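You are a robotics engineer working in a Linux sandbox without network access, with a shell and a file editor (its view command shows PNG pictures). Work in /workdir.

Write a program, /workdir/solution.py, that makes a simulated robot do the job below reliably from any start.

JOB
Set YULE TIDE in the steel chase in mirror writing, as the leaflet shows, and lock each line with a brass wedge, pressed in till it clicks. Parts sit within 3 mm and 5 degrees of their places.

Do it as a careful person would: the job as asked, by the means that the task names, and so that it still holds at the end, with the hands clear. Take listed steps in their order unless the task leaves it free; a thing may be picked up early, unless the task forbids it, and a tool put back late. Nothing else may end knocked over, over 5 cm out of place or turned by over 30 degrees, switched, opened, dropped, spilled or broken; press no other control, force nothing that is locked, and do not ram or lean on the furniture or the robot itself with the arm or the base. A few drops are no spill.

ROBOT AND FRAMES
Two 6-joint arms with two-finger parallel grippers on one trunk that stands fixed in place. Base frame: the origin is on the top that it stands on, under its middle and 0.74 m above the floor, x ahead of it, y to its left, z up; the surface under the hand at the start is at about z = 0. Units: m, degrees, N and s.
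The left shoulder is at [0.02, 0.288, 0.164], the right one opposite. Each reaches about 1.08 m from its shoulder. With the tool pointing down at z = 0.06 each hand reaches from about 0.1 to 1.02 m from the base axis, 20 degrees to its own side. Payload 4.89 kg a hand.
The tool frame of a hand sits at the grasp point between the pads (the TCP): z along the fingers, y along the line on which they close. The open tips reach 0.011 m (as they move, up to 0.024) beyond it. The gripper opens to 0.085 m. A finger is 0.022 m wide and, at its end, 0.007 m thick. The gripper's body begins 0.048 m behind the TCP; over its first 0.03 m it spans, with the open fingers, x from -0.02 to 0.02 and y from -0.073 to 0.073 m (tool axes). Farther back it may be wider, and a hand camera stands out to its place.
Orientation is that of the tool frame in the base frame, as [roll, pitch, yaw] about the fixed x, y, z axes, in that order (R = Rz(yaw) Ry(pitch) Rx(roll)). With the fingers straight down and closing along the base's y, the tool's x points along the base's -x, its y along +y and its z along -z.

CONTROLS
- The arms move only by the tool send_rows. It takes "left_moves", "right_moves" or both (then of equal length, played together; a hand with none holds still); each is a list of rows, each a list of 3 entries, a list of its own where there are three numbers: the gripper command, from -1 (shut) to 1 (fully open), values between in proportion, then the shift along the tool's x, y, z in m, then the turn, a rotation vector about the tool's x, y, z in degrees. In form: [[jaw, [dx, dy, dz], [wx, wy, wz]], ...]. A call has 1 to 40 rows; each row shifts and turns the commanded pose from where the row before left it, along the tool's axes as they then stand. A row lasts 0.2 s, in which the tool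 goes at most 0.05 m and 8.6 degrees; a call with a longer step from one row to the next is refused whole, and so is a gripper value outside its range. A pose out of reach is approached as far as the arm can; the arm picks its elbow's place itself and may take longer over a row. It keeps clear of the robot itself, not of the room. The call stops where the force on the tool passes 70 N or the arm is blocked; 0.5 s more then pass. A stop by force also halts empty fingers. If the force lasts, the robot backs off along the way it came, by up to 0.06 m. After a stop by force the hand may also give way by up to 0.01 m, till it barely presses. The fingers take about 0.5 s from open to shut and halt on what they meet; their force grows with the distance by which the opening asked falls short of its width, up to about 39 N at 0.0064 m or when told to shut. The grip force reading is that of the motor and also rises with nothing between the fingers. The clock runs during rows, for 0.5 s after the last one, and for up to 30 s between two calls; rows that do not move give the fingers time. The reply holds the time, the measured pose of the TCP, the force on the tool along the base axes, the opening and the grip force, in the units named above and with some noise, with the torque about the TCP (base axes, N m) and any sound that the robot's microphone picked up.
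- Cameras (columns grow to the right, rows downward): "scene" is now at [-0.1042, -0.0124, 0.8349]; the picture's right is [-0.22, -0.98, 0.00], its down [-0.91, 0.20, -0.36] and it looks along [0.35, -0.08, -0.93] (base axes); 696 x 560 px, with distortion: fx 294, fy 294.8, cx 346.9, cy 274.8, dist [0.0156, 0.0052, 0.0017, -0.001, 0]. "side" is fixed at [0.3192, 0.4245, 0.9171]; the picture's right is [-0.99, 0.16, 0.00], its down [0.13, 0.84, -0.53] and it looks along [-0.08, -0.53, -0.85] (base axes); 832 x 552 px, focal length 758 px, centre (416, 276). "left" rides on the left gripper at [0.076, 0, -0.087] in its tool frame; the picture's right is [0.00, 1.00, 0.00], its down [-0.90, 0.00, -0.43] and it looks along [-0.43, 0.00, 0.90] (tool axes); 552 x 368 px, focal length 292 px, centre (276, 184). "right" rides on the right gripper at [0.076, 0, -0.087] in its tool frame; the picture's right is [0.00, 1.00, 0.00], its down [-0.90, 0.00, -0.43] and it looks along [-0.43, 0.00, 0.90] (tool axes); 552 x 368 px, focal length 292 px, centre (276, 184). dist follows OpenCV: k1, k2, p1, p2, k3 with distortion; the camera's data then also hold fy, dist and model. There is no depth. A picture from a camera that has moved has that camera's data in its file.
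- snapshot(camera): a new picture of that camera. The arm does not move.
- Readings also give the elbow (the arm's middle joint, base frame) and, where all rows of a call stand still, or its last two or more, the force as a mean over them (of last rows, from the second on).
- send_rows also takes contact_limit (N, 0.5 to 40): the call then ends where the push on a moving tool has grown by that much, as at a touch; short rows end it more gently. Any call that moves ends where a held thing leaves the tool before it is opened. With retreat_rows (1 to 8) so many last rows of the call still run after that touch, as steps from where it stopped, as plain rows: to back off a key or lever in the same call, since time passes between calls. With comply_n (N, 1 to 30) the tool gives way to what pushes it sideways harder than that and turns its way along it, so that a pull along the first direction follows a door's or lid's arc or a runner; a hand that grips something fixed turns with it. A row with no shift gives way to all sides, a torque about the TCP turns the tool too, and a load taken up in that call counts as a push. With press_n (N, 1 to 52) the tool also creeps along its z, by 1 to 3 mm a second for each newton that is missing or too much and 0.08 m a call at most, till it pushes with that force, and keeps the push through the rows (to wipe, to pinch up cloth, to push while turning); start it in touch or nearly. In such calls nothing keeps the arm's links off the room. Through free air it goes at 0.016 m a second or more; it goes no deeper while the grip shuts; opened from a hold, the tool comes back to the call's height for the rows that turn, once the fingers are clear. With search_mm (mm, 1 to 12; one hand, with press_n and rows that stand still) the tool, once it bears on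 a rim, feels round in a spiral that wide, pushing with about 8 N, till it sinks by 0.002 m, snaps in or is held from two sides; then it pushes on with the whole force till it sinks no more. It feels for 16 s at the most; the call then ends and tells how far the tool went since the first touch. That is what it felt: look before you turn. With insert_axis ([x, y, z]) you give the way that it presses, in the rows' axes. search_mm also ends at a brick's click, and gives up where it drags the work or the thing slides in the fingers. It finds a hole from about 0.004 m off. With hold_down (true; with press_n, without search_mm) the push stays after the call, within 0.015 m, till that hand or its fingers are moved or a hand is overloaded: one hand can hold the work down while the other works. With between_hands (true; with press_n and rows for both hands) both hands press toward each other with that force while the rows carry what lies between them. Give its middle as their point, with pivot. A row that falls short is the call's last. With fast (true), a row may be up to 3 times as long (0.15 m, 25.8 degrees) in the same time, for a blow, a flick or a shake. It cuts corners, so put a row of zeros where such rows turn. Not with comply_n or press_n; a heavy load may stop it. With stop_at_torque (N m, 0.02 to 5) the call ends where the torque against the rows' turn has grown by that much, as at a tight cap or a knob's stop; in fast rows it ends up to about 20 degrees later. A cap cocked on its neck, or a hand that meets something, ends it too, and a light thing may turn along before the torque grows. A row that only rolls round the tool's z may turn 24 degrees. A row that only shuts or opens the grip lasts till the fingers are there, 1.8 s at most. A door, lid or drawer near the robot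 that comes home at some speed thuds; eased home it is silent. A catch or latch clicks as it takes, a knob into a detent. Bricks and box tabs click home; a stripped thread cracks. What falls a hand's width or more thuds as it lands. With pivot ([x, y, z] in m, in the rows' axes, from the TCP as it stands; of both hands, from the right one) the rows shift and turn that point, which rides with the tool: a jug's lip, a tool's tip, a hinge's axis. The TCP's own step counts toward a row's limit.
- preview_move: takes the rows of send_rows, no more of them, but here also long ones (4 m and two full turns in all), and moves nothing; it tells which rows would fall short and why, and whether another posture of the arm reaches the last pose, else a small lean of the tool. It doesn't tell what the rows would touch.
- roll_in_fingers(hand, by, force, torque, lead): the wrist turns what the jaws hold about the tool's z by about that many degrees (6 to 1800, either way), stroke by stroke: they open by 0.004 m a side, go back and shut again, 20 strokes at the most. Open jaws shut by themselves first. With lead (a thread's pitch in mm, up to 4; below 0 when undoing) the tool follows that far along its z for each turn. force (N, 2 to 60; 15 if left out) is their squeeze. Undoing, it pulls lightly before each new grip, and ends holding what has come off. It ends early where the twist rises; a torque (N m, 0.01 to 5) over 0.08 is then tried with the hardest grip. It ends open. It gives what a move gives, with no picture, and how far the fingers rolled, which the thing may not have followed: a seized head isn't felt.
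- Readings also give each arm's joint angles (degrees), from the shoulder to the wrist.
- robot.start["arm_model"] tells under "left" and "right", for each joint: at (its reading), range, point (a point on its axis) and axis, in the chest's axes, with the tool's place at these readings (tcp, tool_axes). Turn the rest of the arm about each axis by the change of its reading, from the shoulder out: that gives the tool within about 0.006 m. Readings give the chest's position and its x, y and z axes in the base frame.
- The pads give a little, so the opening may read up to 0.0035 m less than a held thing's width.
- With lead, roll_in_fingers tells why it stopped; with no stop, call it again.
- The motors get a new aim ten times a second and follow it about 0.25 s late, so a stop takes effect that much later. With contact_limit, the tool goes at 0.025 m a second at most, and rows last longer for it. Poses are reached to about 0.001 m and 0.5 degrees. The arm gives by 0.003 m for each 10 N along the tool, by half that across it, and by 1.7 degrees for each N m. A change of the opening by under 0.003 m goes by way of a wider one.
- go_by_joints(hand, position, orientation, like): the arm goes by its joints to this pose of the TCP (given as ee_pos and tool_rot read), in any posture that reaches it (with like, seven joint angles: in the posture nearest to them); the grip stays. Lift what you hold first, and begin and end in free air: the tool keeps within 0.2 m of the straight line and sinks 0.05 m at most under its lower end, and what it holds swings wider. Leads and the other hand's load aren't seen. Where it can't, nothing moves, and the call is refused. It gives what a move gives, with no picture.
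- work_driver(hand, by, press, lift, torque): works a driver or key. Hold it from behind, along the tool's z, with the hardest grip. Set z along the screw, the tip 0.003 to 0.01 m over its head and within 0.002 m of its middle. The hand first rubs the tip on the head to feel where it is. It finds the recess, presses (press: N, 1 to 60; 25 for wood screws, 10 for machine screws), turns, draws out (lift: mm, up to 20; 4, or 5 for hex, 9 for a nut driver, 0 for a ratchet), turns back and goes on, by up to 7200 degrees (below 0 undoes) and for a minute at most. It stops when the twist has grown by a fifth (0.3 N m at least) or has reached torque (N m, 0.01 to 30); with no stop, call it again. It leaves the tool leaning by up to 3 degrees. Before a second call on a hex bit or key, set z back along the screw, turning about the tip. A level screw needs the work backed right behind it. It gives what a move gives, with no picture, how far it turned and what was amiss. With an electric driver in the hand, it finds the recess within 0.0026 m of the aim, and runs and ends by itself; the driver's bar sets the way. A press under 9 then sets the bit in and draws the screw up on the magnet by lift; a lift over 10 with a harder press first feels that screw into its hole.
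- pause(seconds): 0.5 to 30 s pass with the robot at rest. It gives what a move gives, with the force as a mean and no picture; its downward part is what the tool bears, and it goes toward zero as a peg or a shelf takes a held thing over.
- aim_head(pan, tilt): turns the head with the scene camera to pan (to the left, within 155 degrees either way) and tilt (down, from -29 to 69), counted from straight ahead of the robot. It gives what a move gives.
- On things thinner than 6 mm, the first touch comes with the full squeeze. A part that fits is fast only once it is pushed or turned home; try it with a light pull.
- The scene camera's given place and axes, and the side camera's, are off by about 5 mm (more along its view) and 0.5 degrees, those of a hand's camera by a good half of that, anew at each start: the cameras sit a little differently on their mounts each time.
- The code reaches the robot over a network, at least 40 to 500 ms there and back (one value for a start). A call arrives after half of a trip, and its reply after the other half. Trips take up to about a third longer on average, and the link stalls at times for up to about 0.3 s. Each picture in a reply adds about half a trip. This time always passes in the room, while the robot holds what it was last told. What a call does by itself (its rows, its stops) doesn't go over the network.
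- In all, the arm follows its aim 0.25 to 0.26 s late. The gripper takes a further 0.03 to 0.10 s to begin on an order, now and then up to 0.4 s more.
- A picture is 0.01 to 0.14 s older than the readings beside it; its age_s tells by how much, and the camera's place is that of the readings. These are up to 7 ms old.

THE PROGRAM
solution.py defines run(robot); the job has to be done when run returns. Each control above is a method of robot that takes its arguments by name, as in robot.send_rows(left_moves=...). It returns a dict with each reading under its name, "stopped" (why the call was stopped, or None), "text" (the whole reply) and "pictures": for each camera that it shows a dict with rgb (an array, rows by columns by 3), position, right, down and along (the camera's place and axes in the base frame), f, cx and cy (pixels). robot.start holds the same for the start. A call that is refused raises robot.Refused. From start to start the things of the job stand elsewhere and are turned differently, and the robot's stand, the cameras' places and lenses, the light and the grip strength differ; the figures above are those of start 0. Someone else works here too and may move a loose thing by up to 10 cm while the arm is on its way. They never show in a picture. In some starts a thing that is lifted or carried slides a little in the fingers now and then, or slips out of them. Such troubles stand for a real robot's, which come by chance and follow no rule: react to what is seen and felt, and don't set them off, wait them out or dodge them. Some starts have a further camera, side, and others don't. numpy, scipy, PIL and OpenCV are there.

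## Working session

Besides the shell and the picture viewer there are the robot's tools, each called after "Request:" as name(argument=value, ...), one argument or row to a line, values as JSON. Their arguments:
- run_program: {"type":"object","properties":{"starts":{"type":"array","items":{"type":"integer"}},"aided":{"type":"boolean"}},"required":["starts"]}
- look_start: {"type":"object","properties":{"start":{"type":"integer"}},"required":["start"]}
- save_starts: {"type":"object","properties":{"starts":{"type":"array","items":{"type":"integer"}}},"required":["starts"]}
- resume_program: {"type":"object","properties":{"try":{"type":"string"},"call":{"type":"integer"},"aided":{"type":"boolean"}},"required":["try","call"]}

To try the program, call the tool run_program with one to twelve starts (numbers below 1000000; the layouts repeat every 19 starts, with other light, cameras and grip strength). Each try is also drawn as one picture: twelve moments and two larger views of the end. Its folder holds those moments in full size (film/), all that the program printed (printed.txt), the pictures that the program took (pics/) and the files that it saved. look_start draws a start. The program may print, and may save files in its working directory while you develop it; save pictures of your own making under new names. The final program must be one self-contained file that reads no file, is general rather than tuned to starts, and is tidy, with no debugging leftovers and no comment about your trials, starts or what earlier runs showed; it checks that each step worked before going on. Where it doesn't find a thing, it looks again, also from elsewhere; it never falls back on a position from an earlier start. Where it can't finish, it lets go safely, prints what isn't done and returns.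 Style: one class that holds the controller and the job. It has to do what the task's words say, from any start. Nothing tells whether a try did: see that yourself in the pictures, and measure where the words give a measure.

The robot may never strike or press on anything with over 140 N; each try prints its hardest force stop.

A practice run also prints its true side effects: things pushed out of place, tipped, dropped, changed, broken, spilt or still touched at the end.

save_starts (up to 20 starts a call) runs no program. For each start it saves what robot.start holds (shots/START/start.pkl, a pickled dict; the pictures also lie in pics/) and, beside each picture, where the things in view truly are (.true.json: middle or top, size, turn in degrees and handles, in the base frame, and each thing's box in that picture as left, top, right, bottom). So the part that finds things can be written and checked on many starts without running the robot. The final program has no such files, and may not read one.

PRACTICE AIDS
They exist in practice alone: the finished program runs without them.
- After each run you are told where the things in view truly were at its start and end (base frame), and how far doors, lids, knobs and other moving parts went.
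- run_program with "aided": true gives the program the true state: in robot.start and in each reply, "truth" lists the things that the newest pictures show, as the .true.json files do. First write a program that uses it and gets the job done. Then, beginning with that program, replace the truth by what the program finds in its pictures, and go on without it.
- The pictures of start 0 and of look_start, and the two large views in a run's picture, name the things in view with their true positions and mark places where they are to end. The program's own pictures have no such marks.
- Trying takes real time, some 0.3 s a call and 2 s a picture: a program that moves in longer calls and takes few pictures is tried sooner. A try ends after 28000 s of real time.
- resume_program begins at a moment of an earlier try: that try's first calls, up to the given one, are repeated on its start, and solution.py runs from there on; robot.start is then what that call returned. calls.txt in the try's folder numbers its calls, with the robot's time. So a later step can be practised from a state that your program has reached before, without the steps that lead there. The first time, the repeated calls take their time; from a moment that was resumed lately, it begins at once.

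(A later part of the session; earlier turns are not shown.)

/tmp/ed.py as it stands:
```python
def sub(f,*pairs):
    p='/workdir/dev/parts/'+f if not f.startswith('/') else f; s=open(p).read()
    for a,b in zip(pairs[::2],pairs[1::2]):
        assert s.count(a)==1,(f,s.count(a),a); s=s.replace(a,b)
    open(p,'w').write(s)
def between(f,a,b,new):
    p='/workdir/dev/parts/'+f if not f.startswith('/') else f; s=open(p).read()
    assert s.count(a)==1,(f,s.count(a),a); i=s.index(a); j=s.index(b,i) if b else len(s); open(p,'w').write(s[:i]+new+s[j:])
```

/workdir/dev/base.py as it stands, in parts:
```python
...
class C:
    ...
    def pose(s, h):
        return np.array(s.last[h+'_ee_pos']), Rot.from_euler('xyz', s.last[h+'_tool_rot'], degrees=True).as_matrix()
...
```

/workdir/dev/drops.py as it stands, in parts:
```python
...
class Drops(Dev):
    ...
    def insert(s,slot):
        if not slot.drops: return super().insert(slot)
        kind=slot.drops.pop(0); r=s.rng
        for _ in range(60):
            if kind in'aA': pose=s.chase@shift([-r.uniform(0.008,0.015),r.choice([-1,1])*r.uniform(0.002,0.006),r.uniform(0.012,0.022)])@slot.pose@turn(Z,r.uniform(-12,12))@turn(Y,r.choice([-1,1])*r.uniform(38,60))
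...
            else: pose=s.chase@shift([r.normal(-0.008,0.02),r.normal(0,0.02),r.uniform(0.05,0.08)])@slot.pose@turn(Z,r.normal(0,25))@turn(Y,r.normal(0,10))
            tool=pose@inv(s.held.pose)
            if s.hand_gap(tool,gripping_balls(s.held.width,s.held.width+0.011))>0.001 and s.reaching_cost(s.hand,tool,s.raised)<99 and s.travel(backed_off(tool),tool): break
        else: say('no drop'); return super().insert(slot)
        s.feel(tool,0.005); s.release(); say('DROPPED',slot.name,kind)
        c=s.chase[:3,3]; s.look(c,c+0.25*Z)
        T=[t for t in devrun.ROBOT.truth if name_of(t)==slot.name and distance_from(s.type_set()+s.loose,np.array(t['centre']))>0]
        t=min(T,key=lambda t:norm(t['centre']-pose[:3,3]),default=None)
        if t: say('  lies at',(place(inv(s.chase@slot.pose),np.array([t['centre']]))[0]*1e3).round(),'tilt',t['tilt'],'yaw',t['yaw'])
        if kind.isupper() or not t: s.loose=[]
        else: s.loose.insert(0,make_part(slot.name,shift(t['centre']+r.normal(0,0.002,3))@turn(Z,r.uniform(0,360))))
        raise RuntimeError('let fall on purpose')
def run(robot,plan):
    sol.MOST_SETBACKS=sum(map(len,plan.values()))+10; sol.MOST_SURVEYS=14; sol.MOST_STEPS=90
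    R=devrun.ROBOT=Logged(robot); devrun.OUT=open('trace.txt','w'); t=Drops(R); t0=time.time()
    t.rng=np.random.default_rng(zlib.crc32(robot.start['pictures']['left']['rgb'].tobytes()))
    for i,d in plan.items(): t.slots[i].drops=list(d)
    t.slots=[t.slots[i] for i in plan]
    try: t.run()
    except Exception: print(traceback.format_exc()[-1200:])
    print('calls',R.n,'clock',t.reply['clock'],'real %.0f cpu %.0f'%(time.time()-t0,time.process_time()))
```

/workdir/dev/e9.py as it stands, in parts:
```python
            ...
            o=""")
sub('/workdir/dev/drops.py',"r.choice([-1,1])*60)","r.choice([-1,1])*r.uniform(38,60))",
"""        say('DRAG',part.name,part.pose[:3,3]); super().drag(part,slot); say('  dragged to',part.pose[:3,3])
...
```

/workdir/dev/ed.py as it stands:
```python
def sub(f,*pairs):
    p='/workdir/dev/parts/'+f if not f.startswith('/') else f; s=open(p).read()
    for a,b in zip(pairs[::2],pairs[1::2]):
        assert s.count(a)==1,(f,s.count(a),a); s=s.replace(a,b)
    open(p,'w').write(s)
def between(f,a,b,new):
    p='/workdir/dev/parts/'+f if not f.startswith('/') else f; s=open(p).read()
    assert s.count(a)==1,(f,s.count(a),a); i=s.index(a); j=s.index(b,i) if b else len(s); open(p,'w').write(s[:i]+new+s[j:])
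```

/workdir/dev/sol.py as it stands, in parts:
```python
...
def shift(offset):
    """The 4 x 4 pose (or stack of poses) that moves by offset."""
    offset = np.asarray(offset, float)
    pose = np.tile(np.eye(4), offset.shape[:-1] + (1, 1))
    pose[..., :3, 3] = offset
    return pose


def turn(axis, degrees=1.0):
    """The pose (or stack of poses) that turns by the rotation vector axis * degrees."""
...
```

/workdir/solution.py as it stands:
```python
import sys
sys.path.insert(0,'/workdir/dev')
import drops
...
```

Request:
run_program(
  starts=[219,218,212,214],
  aided=true,
)

```text
start 219: the program ran to its end; ended at 1576 s after 968 calls; force stops 0; side effects: none; picture: runs/029_start219/film.png
truly, at the start (base frame, m): letter y block middle [0.202, 0.142, 0.017], turned -34.0 degrees; letter u block middle [0.237, -0.254, 0.021], turned 111.0 degrees; letter l block middle [0.453, 0.15, 0.021], turned 19.0 degrees; letter e block middle [0.314, -0.2, 0.021], turned 163.0 degrees; letter t block middle [0.184, -0.019, 0.012], turned 50.0 degrees; letter i block middle [0.445, 0.254, 0.021], turned 156.0 degrees; letter d block middle [0.334, 0.256, 0.021], turned 177.0 degrees; letter e block middle [0.365, 0.193, 0.021], turned 92.0 degrees; brass wedge middle [0.488, -0.015, 0.019], turned -160.0 degrees; brass wedge middle [0.16, -0.304, 0.01], turned 89.0 degrees; red t-shirt middle [0.45, 0.429, 0.039]; type leaflet middle [0.625, 0.005, 0.133], turned -90.0 degrees; white shirt tray middle [0.455, 0.425, 0.025], turned -90.0 degrees; letter v block middle [0.45, -0.225, 0.021], turned -85.0 degrees; letter f block middle [0.37, -0.145, 0.021], turned -87.0 degrees; type project board middle [0.365, 0.005, 0.005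], turned -90.0 degrees
truly, at the end (base frame, m): letter y block middle [0.202, 0.142, 0.017], turned -33.0 degrees; letter u block middle [0.237, -0.254, 0.021], turned 111.0 degrees; letter l block middle [0.453, 0.15, 0.021], turned 19.0 degrees; letter e block middle [0.314, -0.2, 0.021], turned 163.0 degrees; letter t block middle [0.286, -0.041, 0.024], turned -90.0 degrees; letter i block middle [0.286, -0.019, 0.024], turned 90.0 degrees; letter d block middle [0.334, 0.256, 0.021], turned 177.0 degrees; letter e block middle [0.365, 0.193, 0.021], turned 92.0 degrees; brass wedge middle [0.488, -0.015, 0.019], turned -160.0 degrees; brass wedge middle [0.16, -0.304, 0.01], turned 89.0 degrees; red t-shirt middle [0.45, 0.429, 0.039]; blue t-shirt middle [0.459, -0.41, 0.038]; white shirt tray middle [0.455, 0.425, 0.025], turned -90.0 degrees; grey shirt tray middle [0.455, -0.415, 0.025], turned -90.0 degrees; letter v block middle [0.45, -0.225, 0.021], turned -85.0 degrees; letter f block middle [0.37, -0.145, 0.021], turned -87.0 degrees
Setback: let fall on purpose.
Setback: let fall on purpose.
Setback: let fall on purpose.
Setback: let fall on purpose.
Both lines are set and locked.
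calls 968 clock 1575.8 real 851 cpu 174

start 218: the program ran to its end; ended at 2145 s after 1406 calls; force stops 0; side effects: none; picture: runs/029_start218/film.png
truly, at the start (base frame, m): letter y block middle [0.434, -0.028, 0.021], turned 16.0 degrees; letter u block middle [0.41, -0.14, 0.021], turned -134.0 degrees; letter l block middle [0.153, -0.016, 0.018], turned -110.0 degrees; letter e block middle [0.415, -0.195, 0.021], turned -95.0 degrees; letter t block middle [0.142, -0.174, 0.012], turned -21.0 degrees; letter i block middle [0.151, 0.213, 0.012], turned 13.0 degrees; letter d block middle [0.432, 0.12, 0.021], turned 85.0 degrees; letter e block middle [0.167, 0.122, 0.021], turned -167.0 degrees; brass wedge middle [0.159, -0.267, 0.017], turned -60.0 degrees; brass wedge middle [0.309, -0.352, 0.008], turned 90.0 degrees; blue t-shirt middle [0.409, -0.46, 0.038]; grey shirt tray middle [0.405, -0.466, 0.025], turned -90.0 degrees; letter v block middle [0.4, -0.275, 0.021], turned -85.0 degrees; type leaflet middle [0.578, -0.033, 0.133], turned -90.0 degrees; letter f block middle [0.32, -0.195, 0.021], turned -87.0 degrees; type project board middle [0.315, -0.045, 0.005], turned -90.0 degrees
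truly, at the end (base frame, m): letter y block middle [0.434, -0.028, 0.021], turned 16.0 degrees; letter u block middle [0.41, -0.14, 0.021], turned -134.0 degrees; letter l block middle [0.152, -0.016, 0.017], turned -110.0 degrees; letter e block middle [0.415, -0.195, 0.021], turned -95.0 degrees; letter t block middle [0.236, -0.091, 0.024], turned -90.0 degrees; letter i block middle [0.236, -0.069, 0.024], turned -90.0 degrees; letter d block middle [0.432, 0.12, 0.021], turned 85.0 degrees; letter e block middle [0.167, 0.122, 0.021], turned -167.0 degrees; brass wedge middle [0.159, -0.267, 0.017], turned -59.0 degrees; brass wedge middle [0.309, -0.352, 0.008], turned 90.0 degrees; red t-shirt middle [0.4, 0.379, 0.039]; blue t-shirt middle [0.409, -0.46, 0.038]; white shirt tray middle [0.405, 0.375, 0.025], turned -90.0 degrees; grey shirt tray middle [0.405, -0.466, 0.025], turned -90.0 degrees; letter v block middle [0.4, -0.275, 0.021], turned -85.0 degrees; letter f block middle [0.32, -0.195, 0.021], turned -87.0 degrees
Setback: let fall on purpose.
Setback: the fingers met something at the I.
Setback: let fall on purpose.
Setback: let fall on purpose.
Setback: let fall on purpose.
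Setback: the I slipped out of the fingers.
Setback: the I slipped out of the fingers.
Setback: the I slipped out of the fingers.
Both lines are set and locked.
calls 1406 clock 2144.8 real 1147 cpu 236

start 212: the program ran to its end; ended at 1547 s after 1069 calls; force stops 0; side effects: none; picture: runs/029_start212/film.png
truly, at the start (base frame, m): letter y block middle [0.206, 0.263, 0.018], turned 178.0 degrees; letter u block middle [0.467, -0.088, 0.021], turned 47.0 degrees; letter l block middle [0.294, 0.293, 0.021], turned -52.0 degrees; letter e block middle [0.482, 0.012, 0.021], turned 52.0 degrees; letter t block middle [0.183, -0.11, 0.012], turned 179.0 degrees; letter i block middle [0.202, 0.138, 0.017], turned -132.0 degrees; letter d block middle [0.411, 0.201, 0.021], turned -112.0 degrees; letter e block middle [0.559, 0.265, 0.012], turned -10.0 degrees; brass wedge middle [0.21, 0.02, 0.017], turned 94.0 degrees; brass wedge middle [0.269, -0.271, 0.019], turned -37.0 degrees; type leaflet middle [0.625, 0.005, 0.133], turned -90.0 degrees; red t-shirt middle [0.45, 0.429, 0.039]; white shirt tray middle [0.455, 0.425, 0.025], turned -90.0 degrees; letter v block middle [0.45, -0.225, 0.021], turned -85.0 degrees; letter f block middle [0.37, -0.145, 0.021], turned -87.0 degrees; type project board middle [0.365, 0.005, 0.005], turned -90.0 degrees
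truly, at the end (base frame, m): letter y block middle [0.206, 0.263, 0.017], turned 179.0 degrees; letter u block middle [0.467, -0.088, 0.021], turned 47.0 degrees; letter l block middle [0.294, 0.293, 0.021], turned -52.0 degrees; letter e block middle [0.482, 0.012, 0.021], turned 52.0 degrees; letter t block middle [0.288, -0.041, 0.024], turned -90.0 degrees; letter i block middle [0.288, -0.019, 0.024], turned -90.0 degrees; letter d block middle [0.411, 0.201, 0.021], turned -112.0 degrees; letter e block middle [0.559, 0.265, 0.012], turned -10.0 degrees; brass wedge middle [0.21, 0.019, 0.017], turned 94.0 degrees; brass wedge middle [0.269, -0.271, 0.019], turned -37.0 degrees; red t-shirt middle [0.45, 0.429, 0.039]; blue t-shirt middle [0.459, -0.41, 0.038]; grey shirt tray middle [0.455, -0.415, 0.025], turned -90.0 degrees; white shirt tray middle [0.455, 0.425, 0.025], turned -90.0 degrees; letter v block middle [0.45, -0.225, 0.021], turned -85.0 degrees; letter f block middle [0.37, -0.145, 0.021], turned -87.0 degrees
Setback: let fall on purpose.
Setback: let fall on purpose.
Setback: let fall on purpose.
Setback: the fingers missed the I.
Setback: the fingers met something at the I.
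Setback: let fall on purpose.
Both lines are set and locked.
calls 1069 clock 1547.0 real 855 cpu 184

start 214: the program ran to its end; ended at 1968 s after 1097 calls; force stops 0; side effects: none; picture: runs/029_start214/film.png
truly, at the start (base frame, m): letter y block middle [0.182, 0.126, 0.012], turned 82.0 degrees; letter u block middle [0.225, -0.187, 0.021], turned 73.0 degrees; letter l block middle [0.183, 0.177, 0.012], turned -61.0 degrees; letter e block middle [0.273, -0.271, 0.012], turned -116.0 degrees; letter t block middle [0.303, -0.066, 0.021], turned -99.0 degrees; letter i block middle [0.439, 0.063, 0.021], turned 17.0 degrees; letter d block middle [0.435, 0.146, 0.021], turned -98.0 degrees; letter e block middle [0.246, 0.374, 0.012], turned 54.0 degrees; brass wedge middle [0.496, -0.019, 0.019], turned -149.0 degrees; brass wedge middle [0.179, 0.004, 0.01], turned 104.0 degrees; type leaflet middle [0.625, 0.055, 0.133], turned -90.0 degrees; red t-shirt middle [0.45, 0.479, 0.039]; white shirt tray middle [0.455, 0.475, 0.025], turned -90.0 degrees; letter v block middle [0.45, -0.175, 0.021], turned -85.0 degrees; letter f block middle [0.37, -0.095, 0.021], turned -87.0 degrees; type project board middle [0.365, 0.055, 0.005], turned -90.0 degrees
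truly, at the end (base frame, m): letter y block middle [0.182, 0.126, 0.012], turned 82.0 degrees; letter u block middle [0.225, -0.187, 0.021], turned 73.0 degrees; letter l block middle [0.183, 0.177, 0.012], turned -61.0 degrees; letter e block middle [0.273, -0.271, 0.012], turned -116.0 degrees; letter t block middle [0.286, 0.009, 0.024], turned -90.0 degrees; letter i block middle [0.286, 0.031, 0.024], turned 90.0 degrees; letter d block middle [0.435, 0.146, 0.021], turned -98.0 degrees; letter e block middle [0.246, 0.374, 0.012], turned 54.0 degrees; brass wedge middle [0.496, -0.019, 0.019], turned -149.0 degrees; brass wedge middle [0.179, 0.004, 0.01], turned 104.0 degrees; red t-shirt middle [0.45, 0.479, 0.039]; blue t-shirt middle [0.459, -0.36, 0.038]; white shirt tray middle [0.455, 0.475, 0.025], turned -90.0 degrees; grey shirt tray middle [0.455, -0.365, 0.025], turned -90.0 degrees; letter v block middle [0.45, -0.175, 0.021], turned -85.0 degrees; letter p block middle [0.28, 0.205, 0.021], turned -96.0 degrees
Setback: let fall on purpose.
Setback: let fall on purpose.
Setback: let fall on purpose.
Setback: the I slipped out of the fingers.
Setback: let fall on purpose.
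Both lines are set and locked.
calls 1097 clock 1967.8 real 991 cpu 195
```

```bash
cd /workdir; cp dev/sol_023.py solution.py; cat > dev/brief.py <<'E'
import sys,re
for F in sys.argv[1:]:
    out=[]
    for l in open(F+'/trace.txt'):
        n=l.split()[0]
        if m:=re.search(r'DROPPED (\w+ \w)',l): out.append('\n '+n+m[1])
        elif m:=re.search(r'lies at \[(.*)\] tilt (\d+)',l): out.append('@%s t%s'%(','.join(m[1].replace('.','').split()),m[2]))
        elif 'DRAG' in l: out.append('drag')
        elif m:=re.search(r'LAID \w+ .* (t\d+)',l): out.append('laid-'+m[1])
        elif m:=re.search(r'INSERT (\w+)',l): out.append('SET-'+m[1])
        elif 'SURVEY' in l: out.append('survey')
        elif (m:=re.search(r'SETBACK (.*)',l)) and 'purpose' not in l: out.append(n+'<'+m[1]+'>')
    print('==',F,*out)
E
python dev/brief.py runs/029*
```

```text
== runs/029_start212 survey survey SET-T 
 [333]I a @-6,1,1 t90 drag drag laid-t90 laid-t0 
 [531]I a @-5,-1,6 t54 laid-t0 
 [602]I a @-21,-0,-5 t90 [644]<the fingers missed the I> drag laid-t90 [764]<the fingers met something at the I> laid-t0 
 [829]I A @-23,-1,1 t92 survey laid-t90 laid-t0 SET-I
== runs/029_start214 survey SET-T 
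 [209]I a @-8,2,1 t90 drag laid-t90 laid-t0 
 [360]I a @-15,2,1 t90 drag laid-t90 laid-t0 
 [513]I a @-6,-2,1 t90 drag [603]<the I slipped out of the fingers> survey laid-t90 laid-t0 
 [815]I A @-9,1,1 t90 survey drag laid-t90 laid-t0 SET-I
== runs/029_start218 survey SET-T 
 [215]I a @-18,4,1 t90 drag laid-t90 [333]<the fingers met something at the I> laid-t0 
 [408]I a @-21,-2,1 t92 laid-t90 laid-t0 
 [530]I a @-17,5,1 t90 drag laid-t90 laid-t0 
 [680]I A @-17,-0,1 t90 survey drag [867]<the I slipped out of the fingers> survey [1009]<the I slipped out of the fingers> survey laid-t90 laid-t0 SET-I [1240]<the I slipped out of the fingers> survey SET-I
== runs/029_start219 survey SET-T 
 [212]I a @-13,1,1 t89 drag laid-t90 laid-t0 
 [366]I a @-8,3,1 t90 drag laid-t90 laid-t0 
 [525]I a @-6,-2,1 t90 drag laid-t90 laid-t0 
 [677]I A @-9,-2,1 t91 survey drag laid-t90 laid-t0 SET-I
```

```bash
cd /workdir/dev; cp -r parts parts_029; cp sol.py sol_029.py; python - <<'E'
from ed import *
sub('/workdir/dev/drops.py',"            else: pose=s.chase@shift([r.normal(-0.008","            elif kind in'bB': pose=s.chase@shift([r.normal(-0.02,0.04),r.normal(0,0.03),r.uniform(0.035,0.06)])@slot.pose@turn(Z,r.normal(0,50))@turn(Y,r.choice([-1,1])*r.uniform(58,75))\n            else: pose=s.chase@shift([r.normal(-0.008")
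sub('/workdir/dev/drops.py',"+5; sol.MOST_SURVEYS=6","+10; sol.MOST_SURVEYS=14; sol.MOST_STEPS=90")
E
cat > ../solution.py <<'E'
import sys
sys.path.insert(0,'/workdir/dev')
import drops
def run(robot): drops.run(robot,{0:'b',1:'r',2:'a',3:'B',4:'ar',5:'b',6:'r',7:'b',8:'a',9:'R'})
E
```

```text
(no output)
```

Request:
run_program(
  starts=[215,216,220,222],
  aided=true,
)

```text
start 215: the program ran to its end; ended at 2884 s after 1934 calls; force stops 0; side effects: none; picture: runs/030_start215/film.png
truly, at the start (base frame, m): letter y block middle [0.503, 0.332, 0.021], turned -175.0 degrees; letter u block middle [0.126, -0.081, 0.012], turned -29.0 degrees; letter l block middle [0.182, 0.132, 0.012], turned -20.0 degrees; letter e block middle [0.488, 0.058, 0.021], turned -153.0 degrees; letter t block middle [0.126, -0.153, 0.012], turned -101.0 degrees; letter i block middle [0.216, 0.032, 0.021], turned -175.0 degrees; letter d block middle [0.455, 0.213, 0.021], turned -82.0 degrees; letter e block middle [0.462, 0.269, 0.021], turned -2.0 degrees; brass wedge middle [0.427, 0.064, 0.019], turned 102.0 degrees; brass wedge middle [0.335, -0.171, 0.019], turned -73.0 degrees; type leaflet middle [0.625, 0.055, 0.133], turned -90.0 degrees; red t-shirt middle [0.45, 0.479, 0.039]; letter v block middle [0.45, -0.175, 0.021], turned -85.0 degrees; letter f block middle [0.37, -0.095, 0.021], turned -87.0 degrees; type project board middle [0.365, 0.055, 0.005], turned -90.0 degrees; white shirt tray middle [0.455, 0.475, 0.025], turned -90.0 degrees
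truly, at the end (base frame, m): letter y block middle [0.354, 0.006, 0.024], turned -90.0 degrees; letter u block middle [0.354, 0.037, 0.024], turned -90.0 degrees; letter l block middle [0.354, 0.065, 0.024], turned -90.0 degrees; letter e block middle [0.286, 0.086, 0.024], turned -90.0 degrees; letter t block middle [0.286, 0.009, 0.024], turned -90.0 degrees; letter i block middle [0.286, 0.031, 0.024], turned 90.0 degrees; letter d block middle [0.286, 0.055, 0.024], turned -90.0 degrees; letter e block middle [0.354, 0.091, 0.024], turned -90.0 degrees; brass wedge middle [0.286, 0.108, 0.022], turned -90.0 degrees; brass wedge middle [0.354, 0.113, 0.022], turned -90.0 degrees; red t-shirt middle [0.45, 0.479, 0.039]; blue t-shirt middle [0.459, -0.36, 0.038]; white shirt tray middle [0.455, 0.475, 0.025], turned -90.0 degrees; grey shirt tray middle [0.455, -0.365, 0.025], turned -90.0 degrees; letter v block middle [0.45, -0.175, 0.021], turned -85.0 degrees; letter p block middle [0.263, 0.228, 0.021], turned -60.0 degrees
Setback: let fall on purpose.
Setback: let fall on purpose.
Setback: let fall on purpose.
Setback: let fall on purpose.
Setback: the wedge is not where it was.
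Setback: let fall on purpose.
Setback: let fall on purpose.
Setback: let fall on purpose.
Setback: let fall on purpose.
Setback: let fall on purpose.
Setback: let fall on purpose.
Setback: let fall on purpose.
Both lines are set and locked.
calls 1934 clock 2883.9 real 1512 cpu 287

start 216: the program ran to its end; ended at 5101 s after 3096 calls; force stops 0; side effects: none; picture: runs/030_start216/film.png
truly, at the start (base frame, m): letter y block middle [0.268, 0.208, 0.021], turned 87.0 degrees; letter u block middle [0.275, -0.369, 0.012], turned 157.0 degrees; letter l block middle [0.203, 0.029, 0.018], turned -48.0 degrees; letter e block middle [0.496, 0.025, 0.021], turned -170.0 degrees; letter t block middle [0.189, 0.162, 0.015], turned 138.0 degrees; letter i block middle [0.332, 0.214, 0.021], turned 95.0 degrees; letter d block middle [0.424, 0.184, 0.021], turned 2.0 degrees; letter e block middle [0.188, 0.262, 0.014], turned -143.0 degrees; brass wedge middle [0.352, -0.258, 0.019], turned 55.0 degrees; brass wedge middle [0.184, -0.1, 0.01], turned 164.0 degrees; type leaflet middle [0.633, -0.007, 0.133], turned -90.0 degrees; letter v block middle [0.45, -0.225, 0.021], turned -85.0 degrees; letter f block middle [0.37, -0.145, 0.021], turned -87.0 degrees; red t-shirt middle [0.45, 0.429, 0.039]; white shirt tray middle [0.455, 0.425, 0.025], turned -90.0 degrees; type project board middle [0.365, 0.005, 0.005], turned -90.0 degrees
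truly, at the end (base frame, m): letter y block middle [0.354, -0.045, 0.024], turned -90.0 degrees; letter u block middle [0.354, -0.013, 0.024], turned -90.0 degrees; letter l block middle [0.354, 0.014, 0.024], turned -90.0 degrees; letter e block middle [0.354, 0.04, 0.024], turned -90.0 degrees; letter t block middle [0.286, -0.041, 0.024], turned -90.0 degrees; letter i block middle [0.286, -0.02, 0.024], turned 90.0 degrees; letter d block middle [0.286, 0.004, 0.024], turned -90.0 degrees; letter e block middle [0.286, 0.035, 0.024], turned -90.0 degrees; brass wedge middle [0.354, 0.062, 0.022], turned 90.0 degrees; brass wedge middle [0.229, 0.108, 0.019], turned -152.0 degrees; red t-shirt middle [0.45, 0.429, 0.039]; blue t-shirt middle [0.459, -0.41, 0.038]; white shirt tray middle [0.455, 0.425, 0.025], turned -90.0 degrees; grey shirt tray middle [0.455, -0.415, 0.025], turned -90.0 degrees; letter v block middle [0.45, -0.225, 0.021], turned -85.0 degrees; letter f block middle [0.37, -0.145, 0.021], turned -87.0 degrees
Setback: let fall on purpose.
Setback: no Y is to be seen.
Setback: the U slipped out of the fingers.
Setback: let fall on purpose.
Setback: let fall on purpose.
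Setback: the E slipped out of the fingers.
Setback: let fall on purpose.
Setback: let fall on purpose.
Setback: the wedge slipped out of the fingers.
Setback: the wedge slipped out of the fingers.
Setback: let fall on purpose.
Setback: the T slipped out of the fingers.
Setback: the T slipped out of the fingers.
Setback: let fall on purpose.
Setback: let fall on purpose.
Setback: the E slipped out of the fingers.
Setback: the E slipped out of the fingers.
Setback: let fall on purpose.
Setback: let fall on purpose.
Setback: no wedge is to be seen.
Setback: no wedge is to be seen.
Not set: wedge.
calls 3096 clock 5100.8 real 2508 cpu 472

start 220: the program ran to its end; ended at 2983 s after 2080 calls; force stops 0; side effects: none; picture: runs/030_start220/film.png
truly, at the start (base frame, m): letter y block middle [0.394, 0.053, 0.021], turned 22.0 degrees; letter u block middle [0.197, -0.36, 0.017], turned -141.0 degrees; letter l block middle [0.373, 0.2, 0.021], turned 162.0 degrees; letter e block middle [0.135, -0.136, 0.012], turned -114.0 degrees; letter t block middle [0.421, -0.041, 0.021], turned 148.0 degrees; letter i block middle [0.453, 0.23, 0.021], turned 34.0 degrees; letter d block middle [0.32, 0.078, 0.021], turned -108.0 degrees; letter e block middle [0.238, 0.246, 0.021], turned 120.0 degrees; brass wedge middle [0.249, -0.206, 0.019], turned 21.0 degrees; brass wedge middle [0.129, -0.263, 0.01], turned -137.0 degrees; type leaflet middle [0.575, -0.045, 0.133], turned -90.0 degrees; red t-shirt middle [0.4, 0.379, 0.039]; letter v block middle [0.4, -0.275, 0.021], turned -85.0 degrees; white shirt tray middle [0.405, 0.375, 0.025], turned -90.0 degrees; letter f block middle [0.32, -0.195, 0.021], turned -87.0 degrees; blue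 t-shirt middle [0.409, -0.46, 0.038]
truly, at the end (base frame, m): letter y block middle [0.304, -0.095, 0.024], turned -90.0 degrees; letter u block middle [0.304, -0.063, 0.024], turned -90.0 degrees; letter l block middle [0.304, -0.035, 0.024], turned -90.0 degrees; letter e block middle [0.236, -0.015, 0.024], turned -90.0 degrees; letter t block middle [0.236, -0.091, 0.024], turned -90.0 degrees; letter i block middle [0.236, -0.069, 0.024], turned -90.0 degrees; letter d block middle [0.236, -0.046, 0.024], turned -90.0 degrees; letter e block middle [0.304, -0.01, 0.024], turned -90.0 degrees; brass wedge middle [0.236, 0.007, 0.022], turned -90.0 degrees; brass wedge middle [0.304, 0.013, 0.022], turned 90.0 degrees; red t-shirt middle [0.4, 0.379, 0.039]; blue t-shirt middle [0.409, -0.46, 0.038]; white shirt tray middle [0.405, 0.375, 0.025], turned -90.0 degrees; grey shirt tray middle [0.405, -0.465, 0.025], turned -90.0 degrees; letter v block middle [0.4, -0.275, 0.021], turned -85.0 degrees; letter f block middle [0.32, -0.195, 0.021], turned -87.0 degrees
Setback: let fall on purpose.
Setback: let fall on purpose.
Setback: let fall on purpose.
Setback: let fall on purpose.
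Setback: let fall on purpose.
Setback: let fall on purpose.
Setback: let fall on purpose.
Setback: let fall on purpose.
Setback: let fall on purpose.
Setback: let fall on purpose.
Setback: let fall on purpose.
Setback: the wedge slipped out of the fingers.
Setback: the wedge slipped out of the fingers.
Both lines are set and locked.
calls 2080 clock 2982.9 real 1608 cpu 306

start 222: the program ran to its end; ended at 4897 s after 2856 calls; force stops 0; side effects: none; picture: runs/030_start222/film.png
truly, at the start (base frame, m): letter y block middle [0.276, 0.236, 0.012], turned 98.0 degrees; letter u block middle [0.463, -0.274, 0.021], turned 88.0 degrees; letter l block middle [0.429, -0.105, 0.021], turned 32.0 degrees; letter e block middle [0.445, -0.185, 0.021], turned 45.0 degrees; letter t block middle [0.207, -0.226, 0.018], turned 171.0 degrees; letter i block middle [0.483, 0.108, 0.021], turned 74.0 degrees; letter d block middle [0.179, -0.007, 0.012], turned -15.0 degrees; letter e block middle [0.456, -0.01, 0.021], turned 173.0 degrees; brass wedge middle [0.195, -0.161, 0.008], turned -173.0 degrees; brass wedge middle [0.282, -0.222, 0.019], turned -85.0 degrees; blue t-shirt middle [0.459, -0.51, 0.038]; grey shirt tray middle [0.455, -0.515, 0.025], turned -90.0 degrees; type leaflet middle [0.625, -0.095, 0.133], turned -90.0 degrees; letter v block middle [0.45, -0.325, 0.021], turned -85.0 degrees; red t-shirt middle [0.45, 0.329, 0.039]; white shirt tray middle [0.455, 0.325, 0.025], turned -90.0 degrees
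truly, at the end (base frame, m): letter y block middle [0.355, -0.145, 0.024], turned -90.0 degrees; letter u block middle [0.355, -0.114, 0.024], turned -90.0 degrees; letter l block middle [0.355, -0.086, 0.024], turned -90.0 degrees; letter e block middle [0.287, -0.065, 0.024], turned -90.0 degrees; letter t block middle [0.287, -0.142, 0.024], turned -90.0 degrees; letter i block middle [0.287, -0.12, 0.024], turned -90.0 degrees; letter d block middle [0.287, -0.096, 0.024], turned -90.0 degrees; letter e block middle [0.355, -0.061, 0.024], turned -90.0 degrees; brass wedge middle [0.287, -0.043, 0.022], turned 90.0 degrees; brass wedge middle [0.355, -0.038, 0.022], turned 90.0 degrees; red t-shirt middle [0.45, 0.329, 0.039]; blue t-shirt middle [0.459, -0.51, 0.038]; white shirt tray middle [0.455, 0.325, 0.025], turned -90.0 degrees; grey shirt tray middle [0.455, -0.515, 0.025], turned -90.0 degrees; letter v block middle [0.45, -0.325, 0.021], turned -85.0 degrees; letter f block middle [0.37, -0.245, 0.021], turned -87.0 degrees
Setback: let fall on purpose.
Setback: let fall on purpose.
Setback: let fall on purpose.
Setback: let fall on purpose.
Setback: the wedge slipped out of the fingers.
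Setback: let fall on purpose.
Setback: let fall on purpose.
Setback: let fall on purpose.
Setback: the I slipped out of the fingers.
Setback: the I slipped out of the fingers.
Setback: the D slipped out of the fingers.
Setback: let fall on purpose.
Setback: let fall on purpose.
Setback: the wedge is not in its place.
Setback: the wedge is not in its place.
Setback: the wedge is not in its place.
Setback: the wedge is not in its place.
Setback: the wedge is not in its place.
Setback: the wedge slipped out of the fingers.
Both lines are set and locked.
calls 2856 clock 4897.2 real 2359 cpu 351
```

```bash
cd /workdir; cp dev/sol_023.py solution.py; python dev/brief.py runs/030*
```

```text
== runs/030_start215 survey laid-t0 
 [202]Y b @62,1,1 t90 laid-t0 SET-Y 
 [322]U r @-52,7,5 t159 laid-t90 survey laid-t0 SET-U 
 [581]L a @0,-1,5 t90 laid-t0 SET-L 
 [697]E B @-115,27,-3 t180 survey laid-t0 SET-E [888]<the wedge is not where it was> 
 [914]wedge a @-22,-3,8 t90 laid-t0 
 [985]wedge r @-24,-3,10 t180 laid-t90 laid-t0 SET-wedge 
 [1149]T b @30,-1,13 t90 laid-t0 SET-T 
 [1267]I r @-21,38,17 t149 laid-t90 laid-t0 SET-I 
 [1427]D b @-39,-7,14 t90 laid-t0 SET-D laid-t90 laid-t0 
 [1613]E a @-2,0,7 t95 laid-t0 SET-E 
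 [1725]wedge R survey laid-t0 SET-wedge
== runs/030_start216 survey 
 [161]Y b @-22,-66,13 t90 survey survey survey [534]<no Y is to be seen> survey laid-t0 SET-Y [750]<the U slipped out of the fingers> survey SET-U 
 [926]L a @-19,1,6 t90 laid-t0 SET-L 
 [1042]E B @-107,12,-1 t90 survey laid-t0 SET-E [1210]<the E slipped out of the fingers> survey SET-E 
 [1386]wedge a @-2,4,8 t90 laid-t90 laid-t0 
 [1492]wedge r @-66,-23,-4 t90 laid-t90 [1576]<the wedge slipped out of the fingers> survey SET-wedge [1702]<the wedge slipped out of the fingers> survey SET-wedge 
 [1893]T b @-35,-8,10 t95 laid-t0 SET-T [1968]<the T slipped out of the fingers> survey [2090]<the T slipped out of the fingers> survey SET-T 
 [2264]I r @-58,24,6 t90 laid-t0 SET-I 
 [2376]D b @-52,-5,11 t0 SET-D laid-t90 [2510]<the E slipped out of the fingers> survey laid-t90 [2694]<the E slipped out of the fingers> survey laid-t90 laid-t0 
 [2903]E a @-4,-1,6 t16 laid-t0 SET-E laid-t90 laid-t0 
 [3088]wedge R @-49,-57,-2 t180 [3093]<no wedge is to be seen> [3093]<no wedge is to be seen>
== runs/030_start220 survey 
 [160]Y b @21,16,15 t90 survey laid-t0 SET-Y 
 [422]U r @-2,-13,8 t24 SET-U 
 [505]L a @-1,0,6 t16 laid-t0 SET-L 
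 [616]E B @-10,0,8 t94 survey laid-t90 laid-t0 SET-E 
 [882]wedge a @-2,2,8 t90 laid-t90 laid-t0 
 [993]wedge r @-6,66,-4 t90 laid-t90 laid-t0 SET-wedge 
 [1145]T b @-8,2,1 t0 SET-T 
 [1219]I r @-80,7,6 t90 laid-t0 SET-I 
 [1333]D b @-61,38,19 t51 laid-t0 SET-D 
 [1452]E a @-13,-0,5 t15 SET-E 
 [1529]wedge R @-5,-14,9 t90 survey [1673]<the wedge slipped out of the fingers> survey laid-t90 laid-t0 [1886]<the wedge slipped out of the fingers> survey laid-t0 SET-wedge
== runs/030_start222 survey laid-t0 
 [204]Y b @4,74,7 t90 laid-t0 SET-Y 
 [316]U r @-62,-4,10 t98 laid-t0 SET-U 
 [431]L a @-5,-1,6 t16 laid-t0 SET-L 
 [532]E B @-6,-59,9 t80 survey laid-t0 SET-E [771]<the wedge slipped out of the fingers> survey laid-t90 laid-t0 
 [1014]wedge a @-1,-0,8 t93 laid-t90 
 [1101]wedge r @-16,2,11 t0 SET-wedge 
 [1206]T b @0,5,10 t97 laid-t0 SET-T [1334]<the I slipped out of the fingers> survey [1462]<the I slipped out of the fingers> survey laid-t90 laid-t0 SET-I [1715]<the D slipped out of the fingers> survey SET-D 
 [1882]E a @-19,-0,10 t30 laid-t0 SET-E laid-t90 laid-t0 
 [2072]wedge R @-2,0,8 t71 survey SET-wedge [2242]<the wedge is not in its place> SET-wedge [2303]<the wedge is not in its place> SET-wedge [2377]<the wedge is not in its place> SET-wedge [2449]<the wedge is not in its place> SET-wedge [2525]<the wedge is not in its place> laid-t90 [2597]<the wedge slipped out of the fingers> survey laid-t90 laid-t0 SET-wedge
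```

```bash
cd /workdir; ls; md5sum solution.py dev/sol.py dev/sol_023.py dev/sol_029.py; wc -l dev/sol.py; ls dev/parts; ls runs | tail -20
```

```text
dev
pics
runs
shots
solution.py
start0
tmp
3a25a31abb874627c230eb3b22ac25bc  solution.py
7e9a63eb08326aa5ed92d5e606be09a3  dev/sol.py
3a25a31abb874627c230eb3b22ac25bc  dev/sol_023.py
7e9a63eb08326aa5ed92d5e606be09a3  dev/sol_029.py
1568 dev/sol.py
00_head.py
10_geometry.py
20_robot.py
30_shapes.py
40_vision.py
50_room.py
55_grasps.py
60_controller.py
025_start219
025_start220
025_start221
025_start222
025_start223
026_start218
027_start218
027_start219
028_start212
028_start214
028_start218
028_start219
029_start212
029_start214
029_start218
029_start219
030_start215
030_start216
030_start220
030_start222
```

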